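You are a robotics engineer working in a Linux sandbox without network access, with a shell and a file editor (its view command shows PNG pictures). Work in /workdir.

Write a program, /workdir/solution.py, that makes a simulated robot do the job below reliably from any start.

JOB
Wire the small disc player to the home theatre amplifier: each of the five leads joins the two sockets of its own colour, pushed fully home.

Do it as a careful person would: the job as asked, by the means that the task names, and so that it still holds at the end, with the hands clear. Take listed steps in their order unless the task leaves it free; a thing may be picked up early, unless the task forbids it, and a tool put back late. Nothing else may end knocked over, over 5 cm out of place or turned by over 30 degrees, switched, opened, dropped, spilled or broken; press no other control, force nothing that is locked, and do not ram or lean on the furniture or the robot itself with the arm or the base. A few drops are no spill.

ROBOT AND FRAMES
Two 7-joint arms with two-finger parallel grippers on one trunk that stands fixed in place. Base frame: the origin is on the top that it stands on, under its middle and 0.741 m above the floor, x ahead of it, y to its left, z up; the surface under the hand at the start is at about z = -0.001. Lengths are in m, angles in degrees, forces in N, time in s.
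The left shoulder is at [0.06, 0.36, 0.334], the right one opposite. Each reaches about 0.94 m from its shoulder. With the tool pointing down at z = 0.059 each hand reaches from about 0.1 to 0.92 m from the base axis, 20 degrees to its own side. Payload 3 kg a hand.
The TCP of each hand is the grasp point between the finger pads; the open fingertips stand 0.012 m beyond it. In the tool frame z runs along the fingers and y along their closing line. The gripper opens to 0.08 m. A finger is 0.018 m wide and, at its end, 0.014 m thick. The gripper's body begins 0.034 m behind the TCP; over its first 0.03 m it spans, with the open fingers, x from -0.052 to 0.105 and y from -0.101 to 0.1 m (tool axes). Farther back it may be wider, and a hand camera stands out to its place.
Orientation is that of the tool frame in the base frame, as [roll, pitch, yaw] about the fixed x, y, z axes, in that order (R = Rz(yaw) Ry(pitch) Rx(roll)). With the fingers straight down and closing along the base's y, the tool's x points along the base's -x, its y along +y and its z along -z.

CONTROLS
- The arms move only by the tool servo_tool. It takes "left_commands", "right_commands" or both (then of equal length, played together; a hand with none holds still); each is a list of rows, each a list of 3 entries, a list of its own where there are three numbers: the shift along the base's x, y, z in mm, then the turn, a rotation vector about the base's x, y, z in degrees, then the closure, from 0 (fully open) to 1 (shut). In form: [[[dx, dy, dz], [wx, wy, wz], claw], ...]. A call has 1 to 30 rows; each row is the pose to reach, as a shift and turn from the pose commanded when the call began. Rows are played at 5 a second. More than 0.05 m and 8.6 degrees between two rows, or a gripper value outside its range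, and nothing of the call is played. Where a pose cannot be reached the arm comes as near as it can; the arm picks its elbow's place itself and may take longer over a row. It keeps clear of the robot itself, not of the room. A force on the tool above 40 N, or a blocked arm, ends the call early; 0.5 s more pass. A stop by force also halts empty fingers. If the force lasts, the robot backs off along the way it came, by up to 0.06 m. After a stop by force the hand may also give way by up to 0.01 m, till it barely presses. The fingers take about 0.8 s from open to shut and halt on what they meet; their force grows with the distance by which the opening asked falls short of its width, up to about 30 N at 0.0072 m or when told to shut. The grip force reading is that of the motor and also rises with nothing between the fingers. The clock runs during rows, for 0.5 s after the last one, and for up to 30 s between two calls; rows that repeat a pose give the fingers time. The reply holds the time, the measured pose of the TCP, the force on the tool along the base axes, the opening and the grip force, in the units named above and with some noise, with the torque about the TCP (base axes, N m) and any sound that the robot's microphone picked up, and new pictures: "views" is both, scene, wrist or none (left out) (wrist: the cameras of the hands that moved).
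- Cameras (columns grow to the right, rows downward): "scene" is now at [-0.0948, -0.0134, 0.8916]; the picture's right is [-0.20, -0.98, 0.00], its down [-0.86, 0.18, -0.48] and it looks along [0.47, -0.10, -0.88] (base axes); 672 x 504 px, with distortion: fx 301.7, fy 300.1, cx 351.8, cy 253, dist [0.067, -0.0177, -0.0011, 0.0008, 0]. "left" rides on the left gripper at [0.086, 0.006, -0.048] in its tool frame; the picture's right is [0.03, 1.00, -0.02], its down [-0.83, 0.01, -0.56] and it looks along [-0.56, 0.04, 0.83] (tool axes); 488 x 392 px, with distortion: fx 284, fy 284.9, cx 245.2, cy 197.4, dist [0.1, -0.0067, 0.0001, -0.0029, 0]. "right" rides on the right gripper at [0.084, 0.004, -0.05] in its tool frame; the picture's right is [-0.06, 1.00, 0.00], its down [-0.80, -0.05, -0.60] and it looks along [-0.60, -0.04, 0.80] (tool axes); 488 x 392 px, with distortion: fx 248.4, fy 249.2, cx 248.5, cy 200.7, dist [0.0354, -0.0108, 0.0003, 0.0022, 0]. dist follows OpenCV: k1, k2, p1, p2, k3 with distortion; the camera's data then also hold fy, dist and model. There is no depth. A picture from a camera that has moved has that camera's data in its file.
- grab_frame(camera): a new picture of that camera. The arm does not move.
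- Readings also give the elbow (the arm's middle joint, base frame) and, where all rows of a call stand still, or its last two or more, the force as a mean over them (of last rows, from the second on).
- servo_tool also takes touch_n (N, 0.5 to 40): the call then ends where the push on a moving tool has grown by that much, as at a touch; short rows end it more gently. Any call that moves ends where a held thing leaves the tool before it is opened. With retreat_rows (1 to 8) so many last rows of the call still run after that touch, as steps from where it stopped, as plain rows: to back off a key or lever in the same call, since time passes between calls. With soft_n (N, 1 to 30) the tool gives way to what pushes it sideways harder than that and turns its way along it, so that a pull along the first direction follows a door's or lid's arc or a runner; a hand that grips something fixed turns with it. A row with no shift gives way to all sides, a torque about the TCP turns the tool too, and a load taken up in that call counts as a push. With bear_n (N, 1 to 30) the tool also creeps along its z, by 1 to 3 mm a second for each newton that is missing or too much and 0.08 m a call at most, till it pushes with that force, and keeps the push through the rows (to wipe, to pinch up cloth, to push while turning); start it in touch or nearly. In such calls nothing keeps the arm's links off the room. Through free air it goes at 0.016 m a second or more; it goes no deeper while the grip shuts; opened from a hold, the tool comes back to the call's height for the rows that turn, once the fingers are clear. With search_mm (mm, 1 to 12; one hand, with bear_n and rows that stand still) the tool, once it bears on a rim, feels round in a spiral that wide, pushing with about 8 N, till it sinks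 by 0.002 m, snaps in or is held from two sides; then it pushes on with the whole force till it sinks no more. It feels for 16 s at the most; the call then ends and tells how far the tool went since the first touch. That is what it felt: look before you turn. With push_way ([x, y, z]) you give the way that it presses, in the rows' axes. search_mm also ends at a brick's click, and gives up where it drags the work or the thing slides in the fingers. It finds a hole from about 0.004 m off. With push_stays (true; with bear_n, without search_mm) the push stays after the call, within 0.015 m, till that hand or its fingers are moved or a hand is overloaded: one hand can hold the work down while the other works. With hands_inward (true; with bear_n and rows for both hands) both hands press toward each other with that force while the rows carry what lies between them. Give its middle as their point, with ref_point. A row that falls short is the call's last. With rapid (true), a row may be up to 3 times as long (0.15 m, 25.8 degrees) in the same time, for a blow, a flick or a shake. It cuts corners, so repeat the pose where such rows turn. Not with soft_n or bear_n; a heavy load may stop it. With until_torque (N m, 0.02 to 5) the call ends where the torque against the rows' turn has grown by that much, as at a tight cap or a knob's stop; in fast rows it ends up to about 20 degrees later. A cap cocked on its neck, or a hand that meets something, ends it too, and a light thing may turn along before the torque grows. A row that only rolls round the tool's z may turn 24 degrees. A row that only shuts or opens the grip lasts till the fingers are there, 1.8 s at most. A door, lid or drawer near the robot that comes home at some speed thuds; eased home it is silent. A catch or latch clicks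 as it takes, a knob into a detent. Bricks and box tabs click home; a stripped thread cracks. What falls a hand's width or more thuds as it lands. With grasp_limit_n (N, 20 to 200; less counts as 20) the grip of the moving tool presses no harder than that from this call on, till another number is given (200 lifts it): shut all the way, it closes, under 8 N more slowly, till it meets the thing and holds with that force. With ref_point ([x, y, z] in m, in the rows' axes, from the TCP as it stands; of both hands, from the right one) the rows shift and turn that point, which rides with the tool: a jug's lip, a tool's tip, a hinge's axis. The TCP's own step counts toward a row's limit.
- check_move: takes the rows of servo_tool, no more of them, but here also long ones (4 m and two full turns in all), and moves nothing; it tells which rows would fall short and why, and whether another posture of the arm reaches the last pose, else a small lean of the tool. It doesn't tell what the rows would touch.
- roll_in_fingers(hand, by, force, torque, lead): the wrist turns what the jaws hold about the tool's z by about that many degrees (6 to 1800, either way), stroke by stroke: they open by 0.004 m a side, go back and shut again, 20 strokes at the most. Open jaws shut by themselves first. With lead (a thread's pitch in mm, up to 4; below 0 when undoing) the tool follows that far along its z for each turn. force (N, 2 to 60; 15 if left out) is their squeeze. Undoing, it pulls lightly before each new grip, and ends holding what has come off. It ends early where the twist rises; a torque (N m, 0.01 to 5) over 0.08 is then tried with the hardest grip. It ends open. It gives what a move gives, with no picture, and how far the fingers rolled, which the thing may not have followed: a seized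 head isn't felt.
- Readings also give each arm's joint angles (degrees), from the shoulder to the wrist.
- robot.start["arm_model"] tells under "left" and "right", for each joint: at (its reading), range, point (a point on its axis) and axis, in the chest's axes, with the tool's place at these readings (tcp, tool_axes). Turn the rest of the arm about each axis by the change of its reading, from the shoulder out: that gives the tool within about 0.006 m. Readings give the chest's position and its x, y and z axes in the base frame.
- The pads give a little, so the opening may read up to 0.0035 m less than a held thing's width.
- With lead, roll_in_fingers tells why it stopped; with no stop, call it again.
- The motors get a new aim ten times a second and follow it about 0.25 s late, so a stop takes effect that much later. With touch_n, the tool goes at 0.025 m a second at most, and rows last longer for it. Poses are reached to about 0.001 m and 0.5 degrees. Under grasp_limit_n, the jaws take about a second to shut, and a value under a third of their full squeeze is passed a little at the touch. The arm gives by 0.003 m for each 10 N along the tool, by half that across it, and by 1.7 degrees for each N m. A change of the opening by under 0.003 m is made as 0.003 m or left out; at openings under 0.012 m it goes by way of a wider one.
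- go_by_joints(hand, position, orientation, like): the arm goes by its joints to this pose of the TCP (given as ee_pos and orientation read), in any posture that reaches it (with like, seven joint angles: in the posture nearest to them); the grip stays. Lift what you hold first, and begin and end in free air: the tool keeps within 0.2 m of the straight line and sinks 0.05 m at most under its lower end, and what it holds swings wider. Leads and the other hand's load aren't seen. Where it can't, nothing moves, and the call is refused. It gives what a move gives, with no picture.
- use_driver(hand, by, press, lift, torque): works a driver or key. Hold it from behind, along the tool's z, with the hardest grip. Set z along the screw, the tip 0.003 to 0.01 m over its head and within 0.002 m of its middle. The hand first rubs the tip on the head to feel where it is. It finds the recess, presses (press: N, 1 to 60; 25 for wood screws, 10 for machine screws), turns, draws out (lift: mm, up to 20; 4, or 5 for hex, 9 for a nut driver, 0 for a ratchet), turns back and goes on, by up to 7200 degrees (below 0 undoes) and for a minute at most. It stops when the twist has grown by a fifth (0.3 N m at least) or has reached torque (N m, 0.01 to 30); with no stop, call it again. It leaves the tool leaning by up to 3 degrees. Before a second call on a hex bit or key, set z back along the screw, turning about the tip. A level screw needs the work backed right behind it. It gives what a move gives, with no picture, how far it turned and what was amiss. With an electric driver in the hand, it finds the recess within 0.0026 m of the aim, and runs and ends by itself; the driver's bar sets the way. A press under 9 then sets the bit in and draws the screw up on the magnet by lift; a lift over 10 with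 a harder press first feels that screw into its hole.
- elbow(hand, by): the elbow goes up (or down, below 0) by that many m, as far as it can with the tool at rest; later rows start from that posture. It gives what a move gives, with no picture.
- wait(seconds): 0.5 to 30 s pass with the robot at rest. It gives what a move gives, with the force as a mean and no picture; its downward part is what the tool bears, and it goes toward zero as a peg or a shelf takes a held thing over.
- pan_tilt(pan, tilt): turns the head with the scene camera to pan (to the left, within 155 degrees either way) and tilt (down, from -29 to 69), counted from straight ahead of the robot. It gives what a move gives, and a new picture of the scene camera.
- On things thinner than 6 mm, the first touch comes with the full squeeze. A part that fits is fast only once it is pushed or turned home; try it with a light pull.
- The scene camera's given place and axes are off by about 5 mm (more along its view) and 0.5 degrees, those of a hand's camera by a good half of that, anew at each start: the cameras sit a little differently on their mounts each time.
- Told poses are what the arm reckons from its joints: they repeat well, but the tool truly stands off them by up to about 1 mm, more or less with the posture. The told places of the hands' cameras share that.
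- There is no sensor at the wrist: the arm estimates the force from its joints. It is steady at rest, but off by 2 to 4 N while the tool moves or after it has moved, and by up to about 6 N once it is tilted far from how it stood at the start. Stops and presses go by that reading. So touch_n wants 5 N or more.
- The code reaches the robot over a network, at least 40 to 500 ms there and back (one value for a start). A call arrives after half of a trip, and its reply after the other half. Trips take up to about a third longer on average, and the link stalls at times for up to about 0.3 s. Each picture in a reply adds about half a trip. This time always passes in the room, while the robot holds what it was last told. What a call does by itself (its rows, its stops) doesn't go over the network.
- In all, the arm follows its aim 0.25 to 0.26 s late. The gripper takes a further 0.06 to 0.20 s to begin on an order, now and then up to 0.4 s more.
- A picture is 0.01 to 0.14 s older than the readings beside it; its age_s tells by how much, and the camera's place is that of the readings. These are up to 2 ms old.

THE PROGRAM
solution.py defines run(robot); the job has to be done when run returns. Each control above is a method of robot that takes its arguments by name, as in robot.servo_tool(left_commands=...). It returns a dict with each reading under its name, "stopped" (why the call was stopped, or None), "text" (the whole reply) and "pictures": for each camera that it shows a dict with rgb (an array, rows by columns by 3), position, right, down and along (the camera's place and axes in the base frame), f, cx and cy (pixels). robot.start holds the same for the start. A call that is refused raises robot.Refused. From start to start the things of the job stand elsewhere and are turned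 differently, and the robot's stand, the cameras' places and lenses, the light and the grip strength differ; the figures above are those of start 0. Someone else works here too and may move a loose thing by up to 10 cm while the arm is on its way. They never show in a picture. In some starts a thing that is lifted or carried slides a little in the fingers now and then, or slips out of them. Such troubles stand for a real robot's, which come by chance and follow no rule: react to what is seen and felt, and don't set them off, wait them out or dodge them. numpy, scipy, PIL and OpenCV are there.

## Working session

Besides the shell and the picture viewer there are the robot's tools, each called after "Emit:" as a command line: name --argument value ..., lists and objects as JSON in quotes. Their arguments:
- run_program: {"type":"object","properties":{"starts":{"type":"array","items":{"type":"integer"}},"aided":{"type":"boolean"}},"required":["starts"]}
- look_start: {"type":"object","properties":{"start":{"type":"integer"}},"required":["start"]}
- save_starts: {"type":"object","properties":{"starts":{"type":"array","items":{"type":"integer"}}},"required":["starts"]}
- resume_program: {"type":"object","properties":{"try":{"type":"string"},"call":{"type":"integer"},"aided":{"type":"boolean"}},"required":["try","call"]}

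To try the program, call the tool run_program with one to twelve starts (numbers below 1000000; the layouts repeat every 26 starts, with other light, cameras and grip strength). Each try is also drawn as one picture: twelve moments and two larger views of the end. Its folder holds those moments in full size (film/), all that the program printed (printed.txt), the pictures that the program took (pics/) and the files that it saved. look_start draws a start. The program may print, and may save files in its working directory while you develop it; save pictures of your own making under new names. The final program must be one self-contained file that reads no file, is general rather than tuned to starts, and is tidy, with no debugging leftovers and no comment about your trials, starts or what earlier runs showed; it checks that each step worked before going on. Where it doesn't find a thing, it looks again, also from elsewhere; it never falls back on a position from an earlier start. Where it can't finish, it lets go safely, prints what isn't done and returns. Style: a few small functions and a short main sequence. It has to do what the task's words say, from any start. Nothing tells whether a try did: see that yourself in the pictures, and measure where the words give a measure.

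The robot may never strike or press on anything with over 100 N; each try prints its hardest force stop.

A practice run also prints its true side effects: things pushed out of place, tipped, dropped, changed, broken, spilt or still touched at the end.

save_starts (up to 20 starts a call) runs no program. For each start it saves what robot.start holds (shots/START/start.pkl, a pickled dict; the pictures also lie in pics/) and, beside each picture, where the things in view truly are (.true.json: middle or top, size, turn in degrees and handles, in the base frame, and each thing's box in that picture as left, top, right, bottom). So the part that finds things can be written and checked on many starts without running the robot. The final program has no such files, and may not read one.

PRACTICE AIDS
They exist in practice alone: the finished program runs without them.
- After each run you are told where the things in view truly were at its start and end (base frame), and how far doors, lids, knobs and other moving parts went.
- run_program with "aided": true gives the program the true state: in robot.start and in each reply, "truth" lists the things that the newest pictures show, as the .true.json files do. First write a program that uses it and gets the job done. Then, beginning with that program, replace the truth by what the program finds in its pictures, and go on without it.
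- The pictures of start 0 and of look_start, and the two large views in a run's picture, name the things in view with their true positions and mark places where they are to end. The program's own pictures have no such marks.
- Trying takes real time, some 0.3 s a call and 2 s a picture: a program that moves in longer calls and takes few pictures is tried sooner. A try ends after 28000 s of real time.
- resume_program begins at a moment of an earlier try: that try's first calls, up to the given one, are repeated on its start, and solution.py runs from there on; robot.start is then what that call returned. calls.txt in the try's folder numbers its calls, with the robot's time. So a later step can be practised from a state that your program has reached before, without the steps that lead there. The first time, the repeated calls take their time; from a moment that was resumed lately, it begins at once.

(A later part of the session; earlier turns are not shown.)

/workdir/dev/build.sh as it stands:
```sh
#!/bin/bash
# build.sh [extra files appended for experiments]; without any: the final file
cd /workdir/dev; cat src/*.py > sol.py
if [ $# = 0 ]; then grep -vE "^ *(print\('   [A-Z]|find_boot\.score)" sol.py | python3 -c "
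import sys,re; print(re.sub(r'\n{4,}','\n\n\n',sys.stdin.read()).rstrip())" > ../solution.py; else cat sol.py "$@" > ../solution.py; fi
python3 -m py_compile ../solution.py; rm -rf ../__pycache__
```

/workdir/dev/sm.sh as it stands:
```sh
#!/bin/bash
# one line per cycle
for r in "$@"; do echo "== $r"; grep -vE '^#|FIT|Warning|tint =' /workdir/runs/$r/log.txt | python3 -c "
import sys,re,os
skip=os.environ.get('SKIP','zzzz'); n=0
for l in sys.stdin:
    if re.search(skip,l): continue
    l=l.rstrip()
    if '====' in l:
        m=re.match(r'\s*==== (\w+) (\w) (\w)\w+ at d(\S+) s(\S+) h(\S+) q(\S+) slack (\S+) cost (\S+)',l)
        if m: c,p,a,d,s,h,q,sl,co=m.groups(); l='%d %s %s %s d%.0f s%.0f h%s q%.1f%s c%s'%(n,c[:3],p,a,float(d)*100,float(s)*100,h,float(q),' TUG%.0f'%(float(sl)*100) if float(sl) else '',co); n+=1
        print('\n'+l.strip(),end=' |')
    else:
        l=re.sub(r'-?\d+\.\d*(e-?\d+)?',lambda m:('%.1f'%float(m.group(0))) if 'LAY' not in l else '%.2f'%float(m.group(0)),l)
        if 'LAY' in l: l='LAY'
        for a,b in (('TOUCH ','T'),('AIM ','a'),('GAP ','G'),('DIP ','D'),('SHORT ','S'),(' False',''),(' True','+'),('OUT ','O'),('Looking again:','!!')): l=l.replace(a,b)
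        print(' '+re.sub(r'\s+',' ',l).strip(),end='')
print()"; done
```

```bash
cd /workdir/dev && cat src/d_*.py src/e_*.py
```

```text
# ---------------------------------------------------------------- loose plugs

@dataclass
class Plug:
    """A loose plug, how clearly it shows (0: not at all), and its cable's course from `hidden` behind its boot."""
    colour: str
    middle: np.ndarray
    heading: float
    quality: float
    cable: np.ndarray = None
    hidden: float = 0.0

    def outline(self):
        body = lattice(np.linspace(-BODY_HALF, BODY_HALF, 9), [-0.005, 0.005], [0])
        axis = lattice(np.linspace(BOOT_END, PIN_END, 16), [0], [0])
        return placed(np.vstack([body, axis]), self.middle, self.heading)


class Chart:
    """A view redrawn from straight above, as how far each lead's colour stands out from the bench."""

    def __init__(self, view, centre, half_size, cell=0.001):
        self.view, self.corner, self.cell = view, centre - (half_size, half_size, 0), cell
        steps = np.arange(0, 2 * half_size, cell)
        self.ground = self.corner + np.stack(np.meshgrid(steps, steps, [0.0], indexing="ij"), axis=-1)[:, :, 0]
        rgb = view.colour(self.ground)
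        self.seen = ~np.isnan(rgb[..., 0])
        coarse = rgb[::5, ::5]
        coarse = coarse[tuple(ndimage.distance_transform_edt(~self.seen[::5, ::5], return_indices=True)[1])]
        bench = cv2.resize(ndimage.median_filter(coarse, size=(11, 11, 1)), rgb.shape[:2])
        gain = np.log(rgb.max(axis=-1) + 10) - np.log(bench.max(axis=-1) + 10)
        tint, plain = tints(rgb), tints(bench)
        plain[..., 4] = np.maximum(plain[..., 4], np.log(0.75 * bench[..., 1] + 10))
        self.tint, excess = np.nan_to_num(tint), np.minimum(tint, tint - plain)
        excess[..., 4] -= np.maximum(tint[..., :4].max(axis=-1) - 0.2, 0)
        self.layers = np.nan_to_num(np.dstack([excess / TYPICAL_TINT, -gain / 0.7])).astype(np.float32)

    def at(self, layer, points):
        cells = np.moveaxis((points - self.corner)[..., :2] / self.cell, -1, 0)
        return ndimage.map_coordinates(layer, cells, order=1)

    def plug_scores(self, colour, poses):
        """How like a plug each pose (x, y, heading) looks: a coloured body, a black boot, then the cable."""
        tint, dark = self.layers[..., COLOURS.index(colour)], self.layers[..., 5]

        def mean(layer, ahead, aside):
            points = placed(lattice(ahead, aside, [0]) / 1000, poses * (1, 1, 0), poses[:, 2])
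            return np.tanh(np.maximum(self.at(layer, points), 0)).mean(axis=1)

        body = np.minimum(mean(tint, [2, 5, 8, 11.5], [-4, -2, 2, 4]), mean(tint, [-2, -5, -8, -11.5], [-4, -2, 2, 4]))
        around = mean(tint, [-11, -6, 0, 6, 11], [-7.5, 7.5]) + mean(tint, [-18, -15, 15, 18], [-4, 4])
        boot, cable = mean(dark, [-20.5, -18, -15.5], [-1.2, 1.2]), mean(tint, [-26, -29, -32], [0])
        return body - around / 2 + (np.minimum(boot, body) + np.minimum(cable, body)) / 2

    def plugs(self, colour):
        """The few most plug-like things of this colour."""
        thick = ndimage.uniform_filter(np.minimum(self.layers[..., COLOURS.index(colour)], 1), 11)[::3, ::3]
        places = self.ground[::3, ::3][thick > 0.25][np.argsort(-thick[thick > 0.25])[:500]]
        guesses = (places[:, None] * (1, 1, 0) + lattice([0], [0], np.arange(0, 360, 12))).reshape(-1, 3)
        scores, found = self.plug_scores(colour, guesses), []
        while len(found) < 4 and np.any(scores > 0.45):
            best = guesses[np.argmax(scores)]
            pose, quality = climb(lambda poses: self.plug_scores(colour, poses), best, [0.001, 0.001, 3], 3)
            found.append(Plug(colour, np.array([*pose[:2], self.corner[2]]), wrapped(pose[2]), quality))
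            scores[length((guesses - best)[:, :2]) < 0.009] = 0
        return found

    def cables(self):
        """For each colour, points on the thin lines of that colour."""
        tint, disc = self.tint / CABLE_TINT, cv2.getStructuringElement(cv2.MORPH_ELLIPSE, (9, 9))
        ridges = np.dstack([cv2.morphologyEx(tint[..., k], cv2.MORPH_TOPHAT, disc) for k in range(5)])
        ridges = np.minimum(ridges, self.layers[..., :5] + (0.2, 0.2, 0.3, 0.1, 0))[::2, ::2]
        ridges[..., 4] = np.minimum(ridges[..., 4], 0.36)
        strongest = np.where(ridges.max(axis=-1) > 0.35, ridges.argmax(axis=-1), -1)
        return {colour: self.ground[::2, ::2][strongest == k] for k, colour in enumerate(COLOURS)}

    def remoteness(self, points):
        """How far each point lies from below the camera; very far where the camera does not see it."""
        return length((points - self.view.origin)[:, :2]) + (self.at(np.float32(self.seen), points) < 0.5)


def follow(points, start, heading, span):
    """A course in centimetre steps along the cable that leaves this place, as far as its points go."""
    tree, turns = cKDTree(points[:, :2]), np.arange(-48.0, 49.0, 6.0)

    def nearness(places):
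        return np.exp(-(tree.query(places[..., :2], k=3)[0].mean(axis=-1) / 0.003) ** 2)

    paths, headings, scores = start[None, None], np.array([heading]), np.zeros(1)
    for _ in range(round(span / 0.01)):
        headings, paths = (headings[:, None] + turns).ravel(), np.repeat(paths, len(turns), axis=0)
        stretch = placed(lattice([0.005, 0.01], [0], [0]), paths[:, -1], headings)
        fresh = length(paths - stretch[:, -1:]).min(axis=1) > 0.006
        scores = (scores[:, None] - (turns / 60) ** 2).ravel() + fresh * nearness(stretch).mean(axis=1)
        best = np.argsort(-scores)[:150]
        paths, headings, scores = np.hstack([paths, stretch[:, -1:]])[best], headings[best], scores[best]
    return paths[0, :max(np.argmax(np.cumsum(nearness(paths[0]) - 0.35)) + 1, 4)]


def distinct(plugs, count):
    """The best few of these sightings that are convincing and not of the same plug."""
    kept = []
    for plug in sorted(plugs, key=lambda plug: -plug.quality):
        if plug.quality > 0.75 and not any(
                abs((plug.middle - other.middle) @ leftward(other.heading)) < 0.009
                and length(plug.middle - other.middle) < 0.02 for other in kept):
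            kept.append(plug)
    return kept[:count]


# ---------------------------------------------------------------- the boxes

class Bench:
    """The two arms, and what is known of the two boxes and the top they stand on."""

    def __init__(self, robot):
        self.robot = robot
        self.arms = [Arm(robot, "left"), Arm(robot, "right")]
        self.panels, self.top = [], 0.0
        self.plugs, self.cables = [], {}
        self.tried = {colour: [] for colour in COLOURS}

    @property
    def heading(self):
        return np.mean([panel.heading for panel in self.panels])

    def point(self, ahead, left, up):
        """A place counted from the top, midway between the two rows of sockets."""
        middle = np.mean([panel.middle for panel in self.panels], axis=0) * (1, 1, 0)
        return middle + ahead * along(self.heading) + left * leftward(self.heading) + (self.top + up) * UP

    def above(self, point, height):
        return np.array([point[0], point[1], self.top + height])

    def open_panels(self, colour):
        return [panel for panel in self.panels if colour not in panel.filled]

    def ends(self, colour):
        return [plug for plug in self.plugs if plug.colour == colour]

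    def undone(self):
        return [colour for colour in COLOURS if sum(colour in panel.home for panel in self.panels) < 2]

    def left_of_middle(self, points):
        return (points - self.point(0, 0, 0)) @ leftward(self.heading)

    def side(self, panel):
        return 1 if panel is self.panels[0] else -1

    def queue(self):
        """The leads yet to wire: a begun one, then those that will cover fewest loose plugs; a failing one waits."""
        def turn(colour):
            left, right = (self.left_of_middle(panel.socket(colour)) for panel in self.panels)
            others = np.array([self.left_of_middle(plug.middle) for plug in self.plugs if plug.colour != colour])
            covered = np.interp(np.minimum(left - others, others - right), [-0.03, 0.07], [0, 1]).sum()
            tries = len(self.tried[colour])
            return tries // 6, not tries and len(self.open_panels(colour)) == 2, covered

        return sorted(filter(self.open_panels, COLOURS), key=turn)

    def take_arm(self, arm):
        for other in self.arms:
            if other is not arm:
                other.park(self.point(0, 0.2 * other.sign, 0))
        return arm


def head_views(bench):
    """The head's view at the start, then more of them with the arms out of the way."""
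    yield View(bench.robot.start["pictures"]["scene"])
    for pan, tilt in ((0, 60), (-25, 55), (25, 55), (0, 45)):
        for arm in bench.arms:
            arm.swing(arm.shoulder + (0.36, 0.0, 0.03), 0.0, 0.0)
        yield View(bench.robot.pan_tilt(pan=pan, tilt=tilt)["pictures"]["scene"])


def measure_panel(bench, arm, panel):
    """Look at a row of sockets from two sides, for its place, spacing and colours. Tells whether all five show."""
    for _ in range(3):
        views, expected = [], panel.middle
        for side in (0.035, -0.035):
            place = expected - 0.085 * along(panel.heading) + side * leftward(panel.heading)
            arm.swing(bench.above(place, TRAVEL_HEIGHT), panel.heading, LEAN)
            views.append(arm.look())
        if not fit_panel(panel, views, 0.055):
            break
        if length(panel.middle - expected) < 0.025:
            panel.colours = socket_colours(panel, views)
            return fit_panel(panel, views, 0.004, discs=5)
    return False


def find_boxes(bench):
    """Spot both rows of sockets with the head camera, then measure them with the camera of one hand."""
    for view in head_views(bench):
        bench.panels = spot_panels(view)
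        if len(bench.panels) < 2:
            continue
        raise_hands(bench)
        arm = bench.take_arm(min(bench.arms, key=lambda arm: max(
            arm.strain(panel.middle - 0.085 * along(panel.heading), panel.heading) for panel in bench.panels)))
        if all(measure_panel(bench, arm, panel) for panel in bench.panels):
            bench.top = np.mean([panel.middle[2] - HEIGHT_PER_PITCH * panel.pitch for panel in bench.panels])
            return
    raise Setback("the two rows of sockets were not found")


def raise_hands(bench, ahead=-0.11, aside=0.16, lean=-25.0):
    """Each hand goes to look down on its own half of the bench."""
    for arm in sorted(bench.arms, key=lambda arm: arm.parked):
        if arm.position[2] < bench.top + 0.2:
            arm.move(bench.above(arm.position, LOOKOUT_HEIGHT))
        arm.swing(bench.point(ahead, aside * arm.sign, LOOKOUT_HEIGHT), bench.heading, lean)


def chart_of(bench, view, centre, half_size):
    """What a view shows of the top, without the boxes and the plugs in them."""
    for panel in bench.panels:
        view.blank(placed(lattice([0, BOX_DEPTH], [-BOX_HALF_WIDTH, BOX_HALF_WIDTH], [-SOCKET_HEIGHT, 0.03]),
                          panel.middle, panel.heading))
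        for colour in panel.filled:
            view.blank(placed(lattice([-0.028, 0], *[[-0.008, 0.008]] * 2), panel.socket(colour), panel.heading))
    return Chart(view, bench.above(centre, AXIS_HEIGHT), half_size)


def cable_points(bench, charts):
    """Where each cable runs, by the camera that is nearest; close to a socket it hangs in the air."""
    parts = {colour: [] for colour in COLOURS}
    for chart in charts:
        for colour, points in chart.cables().items():
            points = points[chart.remoteness(points) < np.min([c.remoteness(points) for c in charts], axis=0) + 0.02]
            for panel in bench.panels:
                if colour in panel.filled:
                    away, rays = length(points - panel.socket(colour)), chart.view.origin - points
                    rise = np.interp(away, [0.06, 0.17], [SOCKET_HEIGHT - AXIS_HEIGHT, 0])
                    points = points + rays * (rise / rays[:, 2])[:, None]
            parts[colour].append(points)
    return {colour: np.vstack(parts[colour]) for colour in COLOURS}


def whole_course(points, start, heading):
    """A cable's course from one end; where that is lost at a kink, it is taken up again beyond."""
    course = follow(points, start, heading, CABLE_LENGTH - 0.06)
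    rest = points[cKDTree(course[:, :2]).query(points[:, :2])[0] > 0.012]
    onsets = rest[length(rest - course[-1]) < 0.045] * (1, 1, 0) + start * UP
    if len(course) > 30 or not len(onsets):
        return course
    sequel = max((follow(rest, onset, heading_of(onset - course[-1]), CABLE_LENGTH - 0.08 - 0.01 * len(course))
                  for onset in onsets[::len(onsets) // 8 + 1]), key=len)
    return np.vstack([course, sequel]) if len(sequel) > 6 else course


def far_end(bench, colour, start, heading):
    """The end that a lead's cable leads to from this place, even if its plug is hidden.

    The course from a plug that shows at that end is cut short where it has strayed onto the near half.
    """
    start = min(bench.cables[colour], key=lambda point: length((point - start)[:2]), default=start)
    course = whole_course(bench.cables[colour], bench.above(start, AXIS_HEIGHT), heading)
    for plug in bench.ends(colour) if len(bench.open_panels(colour)) == 1 else []:
        strayed = [k for k in range(6, len(plug.cable)) if length(course[:32 - k] - plug.cable[k]).min() < 0.008]
        plug.cable = plug.cable[:min(strayed, default=None)]
    heading, hidden = heading_of(course[-1] - course[-3]), CABLE_LENGTH - 0.02 - 0.01 * len(course)
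    loose_part = course[::-1][:max(len(course) - 17, 2)]
    return Plug(colour, course[-1] - BOOT_END * along(heading), heading, 0.0, loose_part, hidden)


def trace_lead(bench, colour):
    """Follow a lead's cable from each end that is known, and add the end that this brings to light."""
    ends, plugged = bench.ends(colour), [panel for panel in bench.panels if colour in panel.filled]
    for plug in ends:
        boot = plug.middle + BOOT_END * along(plug.heading)
        plug.cable = follow(bench.cables[colour], boot, plug.heading + 180, 0.25)
    if plugged:
        boot = plugged[0].socket(colour) + (BOOT_END - BODY_HALF) * along(plugged[0].heading)
        bench.plugs.append(far_end(bench, colour, boot, plugged[0].heading + 180))
    elif len(ends) == 1:
        other = far_end(bench, colour, ends[0].cable[0], ends[0].heading + 180)
        bench.plugs += [other] * (other.hidden < 0.13)
    elif not ends and len(bench.cables[colour]):
        inner = bench.cables[colour][len(bench.cables[colour]) // 2]
        tip = min((far_end(bench, colour, inner, way) for way in range(0, 360, 60)), key=lambda end: end.hidden)
        bench.plugs.append(far_end(bench, colour, tip.cable[0], tip.heading + 180))


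def survey(bench):
    """Find the boxes, the cables and the loose plugs; from further places too if the next lead lacks a plug."""
    charts, sightings = [], {colour: [] for colour in bench.queue()}
    for ahead, aside, lean in ((-0.11, 0.16, -25.0), (-0.16, 0.16, -42.0), (-0.08, 0.24, -20.0)):
        raise_hands(bench, ahead, aside, lean)
        for arm, panel in zip(bench.arms, bench.panels):
            view = arm.look()
            if len(charts) < 2 and not fit_panel(panel, [view], 0.012):
                fit_panel(panel, [view], 0.11)
            charts.append(chart_of(bench, view, bench.point(-0.17, aside * arm.sign, 0), 0.3))
            for colour, seen in sightings.items():
                seen += charts[-1].plugs(colour)
        bench.plugs = [plug for colour, seen in sightings.items()
                       for plug in distinct(seen, len(bench.open_panels(colour)))]
        if all(len(bench.ends(colour)) == len(bench.open_panels(colour)) for colour in bench.queue()[:1]):
            break
    bench.cables = cable_points(bench, charts)
    for colour in sightings:
        trace_lead(bench, colour)
```

```bash
cd /workdir/dev && cat src/f_*.py
```

```text
# ---------------------------------------------------------------- planning

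# Points on the fingers, the body and the camera of a hand, in tool axes.
HAND = np.vstack([lattice([-0.009, 0.009], [-0.024, 0, 0.024], [0.012, -0.01]),
                  lattice([-0.032, 0.032], np.linspace(-0.1, 0.1, 11), [-0.034, -0.07, -0.11]),
                  lattice([-0.052, 0.07, 0.105], [-0.045, 0, 0.045], [-0.045, -0.08])])
FORBIDDEN = 100.0
MOST_SLACK = 0.18  # a longer tail than this does not lie down straight


@dataclass
class Grip:
    """Where an arm takes a lead: by the plug's body, or by the cable `slack` behind the plug's middle."""
    arm: Arm
    spot: np.ndarray
    heading: float
    slack: float = 0.0
    lean: float = LEAN
    opening: float = 0.018
    cost: float = 0.0
    about: float = 0.0  # 180 where the hand faces away from the plug
    skew: float = 0.0  # how far the hand is turned off the cable's course
    halfway: bool = False


def tip_drop(lean):
    """How far the fingertips reach below the grasp point."""
    return 0.012 * np.cos(np.radians(lean)) + 0.009 * np.sin(np.radians(lean))


def hand_room(bench, spots, headings, lean):
    """How far a hand that touches the top there stays from the boxes, their plugs and the robot's stand."""
    blocks = [(np.array([0.0, y, 0.0]), 0.0, (x, half, 1.0))
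              for x, y, half in ((0.07, 0, 0.06), (0.16, SHOULDER[1], 0.11), (0.16, -SHOULDER[1], 0.11))]
    for panel in bench.panels:
        blocks.append((panel.middle + BOX_DEPTH / 2 * along(panel.heading), panel.heading,
                       (BOX_DEPTH / 2, BOX_HALF_WIDTH, BOX_HEIGHT - SOCKET_HEIGHT)))
        blocks += [(panel.socket(colour), panel.heading, (0.04, 0.008, 0.006)) for colour in panel.filled]
    hand = placed(tool_rotation(0, lean).apply(HAND), spots * (1, 1, 0) + (bench.top + tip_drop(lean)) * UP, headings)
    return np.min([(np.abs((hand - centre) @ np.array([along(heading), leftward(heading), UP]).T) - half_size)
                   .max(axis=-1).min(axis=-1) for centre, heading, half_size in blocks], axis=0)


def clutter_around(bench, plug):
    """Everything on the bench but this plug and the first stretch of its cable, whose glints pass for white."""
    own = cKDTree(np.vstack([plug.outline(), *np.linspace(plug.cable[:-1], plug.cable[1:], 5)])[:, :2])
    cables = [points[own.query(points[:, :2])[0] > 0.0045] if colour in (plug.colour, "white") else points
              for colour, points in bench.cables.items()]
    others = [other.outline() for other in bench.plugs if other.quality and other is not plug]
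    return cKDTree(np.vstack(cables + others)[:, :2])


def finger_room(clutter, spots, headings, opening):
    """How far the open fingers stay from the clutter."""
    footprint = lattice(np.linspace(-0.008, 0.009, 7), np.linspace(-1, 1, 15) * (opening / 2 + 0.012), [0])
    return clutter.query(placed(footprint, spots, headings)[..., :2], distance_upper_bound=0.04)[0].min(axis=-1)


def curl(bench, panel, turn):
    """How near this turn of a plug that is bound for this box comes to putting a loop in its cable; 1 is too near."""
    return np.abs(bench.side(panel) * turn + 45) / 185


def carrying_strain(bench, arm, spots, headings, panel, colour):
    """How awkward it is for this arm to take a plug from there to its socket."""
    goal = panel.socket(colour) - 0.05 * along(panel.heading), panel.heading
    turn = arm.unwound(*goal) - arm.unwound(spots, headings)
    return np.maximum(np.maximum(arm.strain(spots, headings), arm.strain(*goal)), curl(bench, panel, turn))


def possible_grips(bench, plug, panel):
    """Ways to take this end. Cheapest is the plug's body if it lies free, then a free bit of cable near it."""
    clutter, tried, grips = clutter_around(bench, plug), bench.tried[plug.colour], []
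    for arm in bench.arms:
        if plug.quality:
            grips.append(Grip(arm, plug.middle - GRIP_BACK * along(plug.heading), plug.heading))
        for k, skew, about in itertools.product(range(2, len(plug.cable) - 1), (0, -25, 25, -50, 50), (0, 180)):
            heading = heading_of(plug.cable[k - 1] - plug.cable[k + 1]) + skew + about
            slack = plug.hidden + 0.01 * k - BOOT_END
            cost = np.interp(slack, [0, 0.13, 0.3], [1.8, 2.8, 6]) + abs(skew) / 50 + about / 150
            opening = 0.012 + 0.022 * np.tan(np.radians(abs(skew)))
            grips.append(Grip(arm, plug.cable[k], heading, slack, 0.0, opening, cost, about, skew))
    for grip in grips:
        room = finger_room(clutter, grip.spot, grip.heading, grip.opening)
        if grip.slack:
            strain = grip.arm.strain(grip.spot, grip.heading)
            grip.cost += np.interp(room, [0.002, 0.008], [0.8, 0]) + 0.5 * len(tried)
        else:
            strain = carrying_strain(bench, grip.arm, grip.spot, grip.heading, panel, plug.colour)
        grip.cost += (strain + 5 * (room < 0.0028) + 5 * sum(length(grip.spot - spot) < 0.015 for spot in tried)
                      + FORBIDDEN * (strain > 1 or hand_room(bench, grip.spot, grip.heading, grip.lean) < 0.005))
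    return [grip for grip in grips if grip.cost < FORBIDDEN]


def destination(bench, plug):
    """The box for this end. The left strand of a loose lead goes to the left box, so that no loop forms."""
    panels, ends = bench.open_panels(plug.colour), bench.ends(plug.colour)
    if len(panels) == 1:
        return panels[0]
    centre = np.median(np.vstack([bench.cables[plug.colour], plug.cable]), axis=0)
    weights = np.arange(min(16, *(len(end.cable) for end in ends))) ** 2
    own, other, *_ = [np.average(end.cable[:len(weights)], axis=0, weights=weights)
                      for end in sorted(ends, key=lambda end: end is not plug)] + [centre]
    onward = np.mean([end.middle for end in ends], axis=0) - centre if len(ends) == 2 else 0.0
    left = leftward(heading_of(onward + 0.05 * along(bench.heading)))
    return panels[0] if (own - other) @ left > 0 else panels[1]


def upset(bench, panel, colour, loose_end):
    """How badly a lead's loose end would be crossed, and how badly dragged, by plugging the other into this box."""
    way = panel.socket(colour) - loose_end
    apart = way @ leftward(bench.heading) * bench.side(panel)
    return np.interp(apart, [0.01, 0.07], [6, 0]), np.interp(length(way), [0.3, 0.36], [0, 5])


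def sweeps_over(end, other, panel):
    """Whether carrying one end to its box would draw its cable over the other end, from which it now lies apart."""
    goal = panel.socket(end.colour) - 0.04 * along(panel.heading)
    swept = np.float32([end.cable[-1][:2], end.middle[:2], goal[:2]])
    return (length(end.cable[:15, None] - other.cable[:15]).min() > 0.008
            and any(cv2.pointPolygonTest(swept, tuple(point[:2]), True) > 0.005 for point in other.cable[:8]))


def next_step(bench):
    """The plug to deal with next, its box and its grip; None if there is none.

    Where neither end of a lead can go in first without upsetting the other, one is laid halfway to its socket.
    """
    for colour in bench.queue():
        ends, upsets = bench.ends(colour), np.zeros((2, 2))
        panels = [destination(bench, end) for end in ends]
        if len(ends) == len(bench.open_panels(colour)) == 2:
            for k, (end, other, panel) in enumerate(zip(ends, ends[::-1], panels)):
                crossing, dragging = upset(bench, panel, colour, other.middle)
                upsets[k] = max(crossing, 6 * sweeps_over(end, other, panel)), dragging
        halfway = upsets.sum(axis=1).min() > 1.5
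        steps = [(grip.cost + crossing + (crossing if halfway else dragging), end, panel, grip)
                 for end, panel, (crossing, dragging) in zip(ends, panels, upsets)
                 for grip in possible_grips(bench, end, panel)]
        if steps:
            _, end, panel, grip = min(steps, key=lambda step: step[0])
            grip.halfway = halfway and (grip.slack > 0 or len(bench.tried[colour]) < 4)
            return end, panel, grip
    return None


def lift_allowed(bench, plug, grip, spots):
    """How high a held lead can go above these spots without pulling on its plugged end; 0 if too far off."""
    heights = np.full(spots.shape[:-1], np.clip(0.09 + 0.8 * grip.slack, TRAVEL_HEIGHT, 0.22))
    for panel in bench.panels:
        if plug.colour in panel.filled:
            away = length((spots - panel.socket(plug.colour) + 0.035 * along(panel.heading))[..., :2])
            spare = (0.78 * (CABLE_LENGTH - grip.slack)) ** 2 - away ** 2
            heights = np.minimum(heights, (spare > 0) * (SOCKET_HEIGHT + np.sqrt(np.abs(spare))))
    return heights


def tangle_costs(bench, plug, panel, grip, spots, middles, headings):
    """How likely a lead that is laid down like this is to cross itself or to rest on the leads that are wired."""
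    costs = np.abs(wrapped(headings - heading_of(middles - plug.cable[:17][-1]))) / 60
    costs += 4 * (curl(bench, panel, grip.arm.unwound(spots, headings + grip.about) - grip.arm.heading) > 1)
    other_panel = bench.panels[panel is bench.panels[0]]
    other_ends = [end.middle for end in bench.ends(plug.colour) if end is not plug]
    if plug.colour in other_panel.filled:
        other_ends = [other_panel.socket(plug.colour)]
    elif grip.halfway:
        other_ends.append(other_panel.socket(plug.colour))
    for other_end, places in itertools.product(other_ends, (spots, middles)):
        costs += np.interp((places - other_end) @ leftward(bench.heading) * bench.side(panel), [0, 0.07], [3, 0])
    if grip.halfway:
        costs += upset(bench, other_panel, plug.colour, middles)[1]
    wired = [bench.cables[colour] for colour in COLOURS if not bench.open_panels(colour)]
    if wired:
        stretch = np.linspace(middles, spots - 0.05 * along(headings), 12)[..., :2]
        room = cKDTree(np.vstack(wired)[:, :2]).query(stretch, distance_upper_bound=0.02)[0].min(axis=0)
        costs += np.interp(room, [0.008, 0.02], [2, 0])
    return costs


def free_place(bench, plug, panel, grip):
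    """A spot to lay a held lead down at and a heading for its plug, so that the plug is easy to pick up."""
    poses = lattice(np.arange(-0.32, -0.08, 0.015), np.arange(-0.33, 0.34, 0.015), np.arange(-80, 81, 20))
    spots, headings = placed(poses * (1, 1, 0), bench.point(0, 0, 0), bench.heading), bench.heading + poses[:, 2]
    middles, facings = spots + min(grip.slack, MOST_SLACK) * along(headings), headings + grip.about
    clutter, asides = clutter_around(bench, plug), bench.left_of_middle(middles)
    strain = np.min([carrying_strain(bench, arm, middles, headings, panel, plug.colour) for arm in bench.arms], axis=0)
    beyond = (spots + grip.slack * along(headings) - bench.point(0, 0, 0)) @ along(bench.heading)
    barred = (hand_room(bench, spots, facings, grip.lean) < 0.02) | (grip.arm.strain(spots, facings) > 0.95)
    costs = (np.interp(finger_room(clutter, middles, headings, 0.018), [0, 0.012, 0.04], [5, 1.5, 0])
             + np.interp(finger_room(clutter, spots, headings, grip.opening), [0, 0.01], [0.7, 0])
             + np.interp(hand_room(bench, middles, headings, LEAN), [0.01, 0.02, 0.05], [6, 1, 0])
             + np.interp(strain, [0.7, 0.93, 1, 1.3], [0, 2.3, 6, 9]) + 3 * (np.abs(asides) > 0.27)
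             + 4 * np.abs(asides - bench.left_of_middle(panel.socket(plug.colour)))
             + 5 * length((spots - grip.arm.position)[:, :2]) + np.interp(beyond, [-0.05, 0.05], [0, 6])
             + np.interp(lift_allowed(bench, plug, grip, spots), [0.06, TRAVEL_HEIGHT], [FORBIDDEN, 0])
             + sum(length(spots - spot) < 0.03 for spot in bench.tried[plug.colour])
             + tangle_costs(bench, plug, panel, grip, spots, middles, headings) + FORBIDDEN * barred)
    return spots[np.argmin(costs)], headings[np.argmin(costs)]
```

```bash
cd /workdir/dev && cat src/g_*.py src/h_*.py; cat sc.sh; cat dbg.py dbg2.py
```

```text
# ---------------------------------------------------------------- handling a lead

def find_boot(view, middle, heading, poses):
    """Which pose (ahead, left, up, dip) off a place a plug seen from behind has; None if it does not show."""
    middles, reach = placed(poses[:, :3], middle, heading), 0.005 * length(middle - view.origin)
    axes = placed(along(-poses[:, 3])[:, [0, 2, 1]], np.zeros(3), heading)

    def fall(ahead, radius):
        rings = (placed((radius + out) * arc(15, 165, 9), middles + ahead * axes, heading) for out in (-reach, reach))
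        return contrast(*map(view.brightness, rings)).mean(axis=1)

    scores = (fall(BOOT_END, CABLE_RADIUS) - fall(-BODY_HALF, BOOT_RADIUS)) / 2
    find_boot.score = scores.max()
    return poses[np.argmax(scores)] if scores.max() > 0.42 else None


def seat_in_fingers(arm, colour):
    """The lean that makes the held plug level, and where its middle then lies from the grasp point."""
    usual = np.array([GRIP_BACK, 0, AXIS_HEIGHT - tip_drop(LEAN)])
    poses = lattice([0], np.linspace(-0.0015, 0.0015, 11), [0], np.arange(-14, 60, 0.5))
    poses[:, :3] += np.outer(np.sin(np.radians(poses[:, 3])), DIP_SHIFT)
    view = arm.look(past_fingers=False)
    pose = find_boot(view, placed(usual[None], arm.position, arm.heading)[0], arm.heading, poses)
    if pose is None or not -4 < pose[3] < 16:
        raise Setback(f"the {colour} plug sits askew in the fingers")
    pose = pose * (1, 0, 1, 1) * (pose[3] > 0)
    return LEAN + pose[3], Rotation.from_euler("y", -pose[3], degrees=True).apply(usual + pose[:3])


def aim_at_plug(bench, view, plug):
    """The spot and heading for the fingers, from a close view of the plug."""
    sightings = chart_of(bench, view, plug.middle, 0.06).plugs(plug.colour)
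    seen = distinct([near for near in sightings if length(near.middle - plug.middle) < 0.016
                     and abs((near.middle - plug.middle) @ leftward(plug.heading)) < 0.008], 1)
    if not seen:
        raise Setback(f"the {plug.colour} plug is not where it was seen")
    middle, heading = seen[0].middle, seen[0].heading
    pose = find_boot(view, middle, heading, lattice(np.linspace(-0.005, 0.003, 33), [-0.0007, 0, 0.0007], [0], [0]))
    return middle + ((-0.001 if pose is None else pose[0]) - GRIP_BACK) * along(heading), heading


def aim_at_cable(bench, view, plug, grip):
    """The spot and heading for the fingers, from a close view of the cable."""
    offsets = chart_of(bench, view, grip.spot, 0.06).cables()[plug.colour] - grip.spot
    course = grip.heading - grip.skew
    aside = offsets[(np.abs(offsets @ along(course)) < 0.007) & (length(offsets) < 0.02)] @ leftward(course)
    if len(aside) < 2:
        raise Setback(f"the {plug.colour} cable is not where it was seen")
    print('   AIM', aside[np.abs(aside - min(aside, key=abs)) < 0.006].mean() * 1000, *['K%d' % grip.skew] * bool(grip.skew))
    return grip.spot + aside[np.abs(aside - min(aside, key=abs)) < 0.006].mean() * leftward(course), grip.heading


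def holds_colour(arm, colour):
    """Whether just a cable of this colour, judged against the white of the fingers, comes out from between them."""
    view, edge = arm.look(past_fingers=False), arm.gap / 2 + 0.0118
    cable, white = (view.colour(arm.position + arm.rotation.apply(points))
                    for points in (lattice([0.012, 0.013, 0.014], [-0.0007, 0, 0.0007], np.linspace(-0.008, 0.01, 7)),
                                   lattice([0.009], [-edge, edge], [0, 0.003, 0.006])))
    white = np.median(white, axis=0)
    cable = np.median(cable.reshape(9, -1, 3), axis=0) * white.mean() / (white + 1)
    bright_enough = cable.max(axis=-1) > (0.5 * white.mean() if colour == "white" else 0)
    own, grey = hue(cable) == COLOURS.index(colour), hue(cable) == COLOURS.index("white")
    return np.any(own & bright_enough) and np.sum(~own & ~grey) < 2


def laden_side(arm):
    """Which finger carries a cable on or above its black pad: 1 for the left, -1 for the right, 0 for neither."""
    view, across, marks = arm.look(past_fingers=False), np.linspace(0.001, 0.008, 8), np.zeros(2)
    pad_top = lattice([0.003, 0.006, 0.009], across, [-0.0055])
    pad_side = lattice([0.009], across, np.linspace(-0.004, 0.008, 7))
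    shank = np.vstack([np.linspace((x, 0.011, -0.0065), (x, 0.016, -0.0155), 9) for x in (0.0, 0.004, 0.008)])
    for face, leeway in ((pad_top, (1, 1, 1, 1, 3)), (pad_side, (1, 1, 1, 1, 2)), (shank, (1, 1, 1.5, 2.2, np.inf))):
        points = (face + (0, arm.gap / 2, 0)) * [[(1, 1, 1)], [(1, -1, 1)]]
        rgb = view.colour(arm.position + points @ arm.rotation.as_matrix().T)
        if not np.isnan(rgb).all():
            tint = np.maximum(tints(rgb), 0) / (CABLE_TINT * leeway)
            marks += np.sum(np.any(tint - np.nanpercentile(tint, 25, axis=(0, 1)) > 0.5, axis=-1), axis=1)
    print('   MARKS', marks)
    return np.sign(marks[0] - marks[1]) * (marks.max() >= 5)


def pick_up(bench, plug, grip):
    """Feel for the top on both sides of the plug or its cable, close the fingers and lift a little."""
    arm = bench.take_arm(grip.arm)
    arm.move(opening=grip.opening)
    arm.swing(bench.above(grip.spot, TRAVEL_HEIGHT), grip.heading, grip.lean)
    spot, heading = aim_at_cable(bench, arm.look(), plug, grip) if grip.slack else aim_at_plug(bench, arm.look(), plug)
    for height in (0.09, tip_drop(grip.lean) + 0.015):
        arm.reach(bench.above(spot, height), heading, grip.lean, touch_n=10)
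    arm.press(-UP, 0.022, 6.0)
    felt = arm.position[2] - tip_drop(grip.lean)
    print('   TOUCH', (felt - bench.top) * 1000)
    if felt > bench.top + 0.0065:
        raise Setback(f"something lies beside the {plug.colour} lead")
    arm.move(opening=0.0)
    for rise in (0.012, 0.024) if grip.slack else ():
        if not arm.holding:  # the cable may stand clear of the top
            arm.move(opening=grip.opening + 0.004)
            arm.move(bench.above(spot, tip_drop(grip.lean) + rise))
            arm.move(opening=0.0)
            print('   RISE', rise * 1000)
    print('   GAP', arm.gap * 1000)
    if not arm.holding or not (arm.gap < 0.0045 if grip.slack else 0.0085 < arm.gap < 0.0115):
        arm.move(opening=grip.opening)
        raise Setback(f"the {plug.colour} lead is not alone in the fingers")
    arm.reach(bench.above(spot, 0.04), heading, grip.lean, step=0.008)
    if grip.slack:
        if not holds_colour(arm, plug.colour):
            arm.move(opening=grip.opening)
            raise Setback(f"the fingers took another cable than the {plug.colour} one")
    elif felt > bench.top + 0.0028:
        raise Setback(f"the {plug.colour} plug was taken too high up")
    else:
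        bench.top = felt


def lay_down(bench, plug, panel, grip):
    """Lower what is held while drawing back, so that a dangling plug comes to lie ahead of the fingers.

    A lead that pulls taut on the way is put back where it was taken.
    """
    arm, low = grip.arm, tip_drop(grip.lean) + 0.012
    spot, heading = free_place(bench, plug, panel, grip)
    print('   LAY', spot, heading)
    crest, heading = spot + 0.6 * min(grip.slack, MOST_SLACK) * along(heading), heading + grip.about
    way = [(bench.above(arm.position, CARRY_HEIGHT), arm.heading),
           (bench.above(crest, max(lift_allowed(bench, plug, grip, crest), CARRY_HEIGHT)), heading),
           (bench.above(spot, low), heading)]
    if any(arm.move(*pose, grip.lean, touch_n=8)["stopped"] for pose in way):
        print('   TAUT')
        spot, heading = grip.spot, grip.heading
        for height in (0.07, low):
            arm.move(bench.above(spot, height), heading, grip.lean, touch_n=15)
    arm.press(-UP, 0.012, 6.0)
    arm.move(arm.position + 0.001 * UP, opening=np.clip(0.025 + 0.4 * grip.slack, 0.045, SPREAD), hold=4)
    if not grip.slack:
        flatten(bench, arm, spot - 0.035 * along(heading), heading)


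def flatten(bench, arm, spot, heading):
    """Press the cable behind a plug that was laid down flat, with the shut fingers."""
    arm.move(bench.above(arm.position, 0.06), step=0.02)
    arm.move(bench.above(spot, 0.07), heading, 0.0, opening=0.001, hold=4)
    arm.press(-UP, 0.056, 6.0, step=0.002)
    arm.move(bench.above(spot, 0.06), step=0.01)


def shed_cable(bench, arm):
    """Rise slowly from among the cables. One that rides up on a finger is tipped off it sideways."""
    arm.move(bench.above(arm.position, 0.06), touch_n=8)
    side = laden_side(arm)
    arm.move(bench.above(arm.position, TRAVEL_HEIGHT), touch_n=8)
    side, spot, heading = laden_side(arm) or side, arm.position, arm.heading
    bank = np.interp(spot[2] - bench.top, [0.02, 0.095], [20, 65])
    for reach in (0.06, 0.1, 0.14):
        print('   LADEN', side)
        if not side:
            return
        arm.move(spot + side * reach * leftward(heading), heading, 0.0, side * bank, SPREAD, hold=4, touch_n=10)
        arm.move(arm.position, heading, 0.0, opening=0.045, touch_n=15)
        side = laden_side(arm)


def let_go(bench, arm):
    """Open the fingers a little, rise clear of the cables, then open them wide."""
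    if arm.opening == 0:
        arm.move(opening=max(arm.gap + 0.008, 0.013))
    if arm.opening < WIDE_OPEN:
        arm.move(bench.above(arm.position - 0.012 * along(arm.heading), TRAVEL_HEIGHT), step=0.02)
        arm.move(opening=WIDE_OPEN)


def refind_panel(panel, view):
    """Follow a box that has shifted. Tells whether it is still about where it was."""
    before = panel.middle
    if not (fit_panel(panel, [view], 0.024) or fit_panel(panel, [view], 0.11)):
        raise Setback("a row of sockets does not show where it should")
    return length(panel.middle - before) < 0.012


def heard_snap(replies):
    return any("snap" in (reply.get("heard") or "") for reply in replies)


def push(arm, panel, distance, force):
    """Push toward the box in short steps, yielding to side loads, which would wedge the pin, and rock the plug.

    Tells whether it was heard to snap in, and whether it bore the whole push.
    """
    way, start, rocks, replies = along(panel.heading), arm.position, list(1.4 * PROBES), []
    while rocks and len(replies) < 24 and not heard_snap(replies[:-1]) and (arm.position - start) @ way < distance:
        missing, side_load = force + arm.force @ way, arm.force - (arm.force @ way) * way
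        left, up = rocks.pop(0) if missing < 6 and not heard_snap(replies) else (0.0, 0.0)
        goal = np.array([*arm.position[:2], start[2] + up]) + left * leftward(panel.heading)
        replies.append(arm.move(goal + GIVE * (side_load + min(1.3 * missing, 13.0) * way), hold=2))
    return heard_snap([*replies, arm.move(arm.position + GIVE * arm.force)]), not rocks


def insert(bench, arm, panel, colour):
    """Guide the held plug's pin into its socket, probing around it if need be. Tells whether it snapped in."""
    def place(short, left=0.0, up=0.0):
        socket = bench.above(panel.socket(colour), HEIGHT_PER_PITCH * panel.pitch)
        return placed((-BODY_HALF - short, left, up) - hold[None], socket, panel.heading)[0]

    def depth():
        print('   SHORT', (place(0) - arm.position) @ along(panel.heading) * 1000, snapped)
        on_rim = PIN_END - BODY_HALF + (PIN_END - BOOT_END) * panel.oversize
        return (arm.position - place(on_rim)) @ along(panel.heading)

    arm.reach(bench.above(arm.position, CARRY_HEIGHT), arm.heading, LEAN, step=0.012)
    for left, up in PROBES:
        for _ in range(2):
            before = bench.above(panel.socket(colour) - 0.0835 * along(panel.heading), CARRY_HEIGHT - 0.005)
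            arm.reach(before, panel.heading, LEAN, step=0.02, touch_n=15)
            if refind_panel(panel, arm.look()):
                break
        lean, hold = seat_in_fingers(arm, colour)
        arm.reach(place(0.03, left, up), panel.heading, lean, touch_n=15)
        for short in (0.025, 0.021, 0.018):
            arm.reach(place(short, left, up), panel.heading, lean, step=0.02)
        snapped = heard_snap(arm.press(along(panel.heading), 0.03, 9.0))
        if not snapped and ENTERED / 2 < depth() < 1.5 * ENTERED:
            snapped, _ = push(arm, panel, ENTERED, 10.0)
        if depth() > ENTERED:
            fit_panel(panel, [arm.look()], 0.016, discs=2, shift_only=True)
        if snapped or depth() > ENTERED:
            return snapped or push(arm, panel, 0.014, 22.0)[0]
        arm.reach(place(0.03, left, up), panel.heading, lean, step=0.005)
    raise Setback(f"the {colour} plug does not find its socket")


def protrusion(view, panel, colour):
    """How far the plug in a socket stands out from home; None if there is no plug."""
    shift = find_boot(view, panel.socket(colour) - BODY_HALF * along(panel.heading), panel.heading,
                      lattice(np.linspace(-0.012, 0.003, 61), np.linspace(-0.004, 0.004, 17), [0], [0]))
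    return None if shift is None else -shift[0] - (BODY_HALF - BOOT_END) * panel.oversize


def face_panel(bench, arm, panel, place):
    arm.reach(bench.above(place - 0.06 * along(panel.heading), TRAVEL_HEIGHT), panel.heading, 0.0)
    view = arm.look()
    refind_panel(panel, view)
    return view


def push_from_behind(bench, arm, panel, colour, out, snapped):
    """Take a plug by its boot, so that the fingers bear on its body, and push harder till it has snapped in."""
    behind = panel.socket(colour) - (np.clip(out, 0, 0.005) + 0.0405) * along(panel.heading)
    arm.reach(bench.above(behind, 0.08), panel.heading, LEAN + 2, opening=0.018, hold=2, touch_n=15)
    arm.reach(bench.above(behind, HEIGHT_PER_PITCH * panel.pitch + 0.003), panel.heading, LEAN + 2, touch_n=10)
    arm.move(opening=0.0)
    if not arm.holding:
        panel.filled.discard(colour)
        raise Setback(f"the fingers feel no plug in the {colour} socket")
    heard, pressed = push(arm, panel, 0.008, 24.0) if snapped else push(arm, panel, 0.02, 31.0)
    print('   BOOT', 's' * heard + 'p' * pressed, arm.gap * 1000)
    return snapped or heard, (snapped or heard or pressed) and arm.holding


def push_home(bench, arm, panel, colour, snapped):
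    """Push a plug till it is seen to sit flush after a snap or the full push, following the box if that gives way."""
    pressed = False
    panel.home.discard(colour)
    for _ in range(8):
        panel.filled.add(colour)
        out = protrusion(face_panel(bench, arm, panel, (panel.middle + panel.socket(colour)) / 2), panel, colour)
        if out is None:
            panel.filled.discard(colour)
            raise Setback(f"the {colour} plug is not in its socket")
        if (snapped or pressed) and out < (FLUSH if snapped and pressed else FLUSH / 2):
            return panel.home.add(colour)
        try:
            snapped, pressed = push_from_behind(bench, arm, panel, colour, out, snapped)
        finally:
            let_go(bench, arm)
    raise Setback(f"the {colour} plug does not go home")


def deal_with(bench, plug, panel, grip):
    """Plug one end in or, where it cannot be taken well enough for that, lay it somewhere better."""
    bench.tried[plug.colour].append(grip.spot)
    try:
        pick_up(bench, plug, grip)
        if not (grip.slack or grip.halfway):
            snapped = insert(bench, grip.arm, panel, plug.colour)
            let_go(bench, grip.arm)
            push_home(bench, grip.arm, panel, plug.colour, snapped)
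            bench.tried[plug.colour].clear()
    finally:
        if grip.arm.holding:
            lay_down(bench, plug, panel, grip)
        if grip.arm.position[2] < bench.top + 0.045:
            shed_cable(bench, grip.arm)
        let_go(bench, grip.arm)


def inspect(bench):
    """Look at all plugs once more, and push those that stand out."""
    for panel in bench.panels:
        before = bench.above(panel.middle - 0.06 * along(panel.heading), TRAVEL_HEIGHT)
        raise_hands(bench)
        arm = bench.take_arm(min(bench.arms, key=lambda arm: arm.strain(before, panel.heading)))
        arm.swing(before, panel.heading, 0.0)
        view = face_panel(bench, arm, panel, panel.middle)
        for colour, out in [(colour, protrusion(view, panel, colour)) for colour in COLOURS]:
            if colour in panel.filled if out is None else out > FLUSH or colour not in panel.home:
                push_home(bench, arm, panel, colour, colour in panel.home)


# ---------------------------------------------------------------- the job

def wire(bench):
    """Take one step after another, each after a fresh look, till all plugs are seen to be home."""
    inspections = 0
    for _ in range(MOST_STEPS):
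        try:
            survey(bench)
            step = next_step(bench)
            if step:
                deal_with(bench, *step)
                continue
            inspections += 1
            inspect(bench)
            if not bench.undone():
                return
        except Setback as setback:
            print(f"Looking again: {setback}.")
        if inspections == 4:
            return


def run(robot):
    bench = Bench(robot)
    try:
        find_boxes(bench)
        wire(bench)
        raise_hands(bench)
    except Setback as setback:
        print(f"Stopping: {setback}.")
    undone = bench.undone()
    print(f"Leads that are not done: {', '.join(undone)}." if undone else "All ten plugs are home.")
#!/bin/bash
# compact summary
./sm.sh "$@" | sed -E 's/ MARKS \[[^]]*\]//g; s/ LADEN -?0\.0//g; s/ q[0-9.]+//g; s/ LADEN 0//g; s/ [aOS]-?[0-9.]+\+?//g; s/ T-?[01]\.[0-9]//; s/ G(9|10)\.[0-9]//; s/ G[12]\.[0-9]//; s/ D-?[0-3]\.[0-9]//g; s/ BOOT s? ?[0-9.]+/ B/g; s/ \| ?/ /; s/the (red|green|blue|white|yellow) //; s/is not where it was seen/notseen/; s/lead is not alone in the fingers/notalone/; s/the (left|right) hand did not get where it was sent/notsent/; s/something lies beside lead/beside/; s/the fingers took another cable than one/another/; s/ONone/O?/g' | paste -sd';' | sed 's/== 0/\n== 0/g'


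# ======== development only
import pickle as _pk, zlib as _z, time as _t, traceback as _tb
np.set_printoptions(precision=4, suppress=True, linewidth=200)
_LOG=[]
class _Spy:
    def __init__(s, robot):
        s._r=robot; s.Refused=robot.Refused; s.start=robot.start; s._note('start',{},robot.start)
    def _note(s,name,kw,r):
        d=dict(r)
        d['pictures']={c:{**{k:v for k,v in p.items() if k!='rgb'},'crc':_z.crc32(np.ascontiguousarray(p['rgb']).tobytes())} for c,p in (r.get('pictures') or {}).items()}
        st=[f.name for f in _tb.extract_stack()[:-2] if 'solution' in f.filename]
        _LOG.append((name,kw,d,st))
        h=kw.get('hand') or kw.get('camera') or ('left' if 'left_commands' in kw else 'right')
        if name!='grab_frame' and h+'_ee_pos' in r:
            print(f"#{len(_LOG)-1} {'/'.join(x for x in st if x not in('run','_run','move','wire','deal_with'))[-48:]} {name[:5]} {h[0]} t{r['t']} p{r[h+'_ee_pos']} o{r[h+'_orientation']} F{r[h+'_wrist_force']} g{r[h+'_finger_gap']} {r.get('heard') or ''} {(r.get('stopped') or '')[:150]}")
        else: print(f"#{len(_LOG)-1} {name} {h}")
    def __getattr__(s,name):
        f=getattr(s._r,name)
        def g(**kw):
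            try: r=f(**kw)
            except s.Refused as e:
                _LOG.append((name,kw,str(e),[])); print('REFUSED',name,str(e)[:300]); raise
            s._note(name,kw,r); return r
        return g
_run=run
def run(robot):
    import sys
    out=sys.stdout; sys.stdout=open('log.txt','w',buffering=1)
    try: _run(_Spy(robot))
    finally:
        _pk.dump(_LOG,open('log.pkl','wb')); sys.stdout.close(); sys.stdout=out
        print(''.join(l for l in open('log.txt') if l[0] not in '# LR')[-600:])

_fp=fit_panel
def fit_panel(panel,views,doubt,**k):
    ok=_fp(panel,views,doubt,**k)
    print('   FIT',panel.middle,'%.2f %.5f'%(panel.heading,panel.pitch),np.round(disc_scores(views[-1],panel,np.array([[*panel.middle,panel.heading,panel.pitch]]),0.0015)[0],2),doubt,ok)
    return ok
_fb=find_boot
def find_boot(view,middle,heading,shifts):
    r=_fb(view,middle,heading,shifts); inhand=shifts[:,3].any()
    print('   DIP' if inhand else '   OUT',None if r is None else r[3] if inhand else -r[0]*1000,'q%d'%(find_boot.score*100)); return r
_in=inspect
def inspect(bench):
    print('  ==== inspect'); _in(bench)
_dw=deal_with
def deal_with(bench,plug,panel,grip):
    d=plug.middle-bench.point(0,0,0)
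    print('  ====',plug.colour,'PA'[panel is bench.panels[1]],grip.arm.side,'at d%.3f s%.3f h%.0f q%.2f'%(-d@along(bench.heading),d@leftward(bench.heading),wrapped(plug.heading-bench.heading),plug.quality),'slack %.3f cost %.1f%s'%(grip.slack,grip.cost,'HALF'*bool(grip.halfway)))
    _LOG.append(('note',{},'note',dict(plugs=[vars(p) for p in bench.plugs],cables=bench.cables,grip={k:v for k,v in vars(grip).items() if k!='arm'},panels=[{**vars(p),'filled':set(p.filled)} for p in bench.panels],top=bench.top,tried={k:list(v) for k,v in bench.tried.items()})))
    return _dw(bench,plug,panel,grip)
```

```bash
cd /workdir/dev && ./build.sh dbg2.py dbg.py && wc -l ../solution.py && ls ../runs | tail -5
```

```text
1290 ../solution.py
044_start126
044_start127
044_start128
044_start129
045_start118
```

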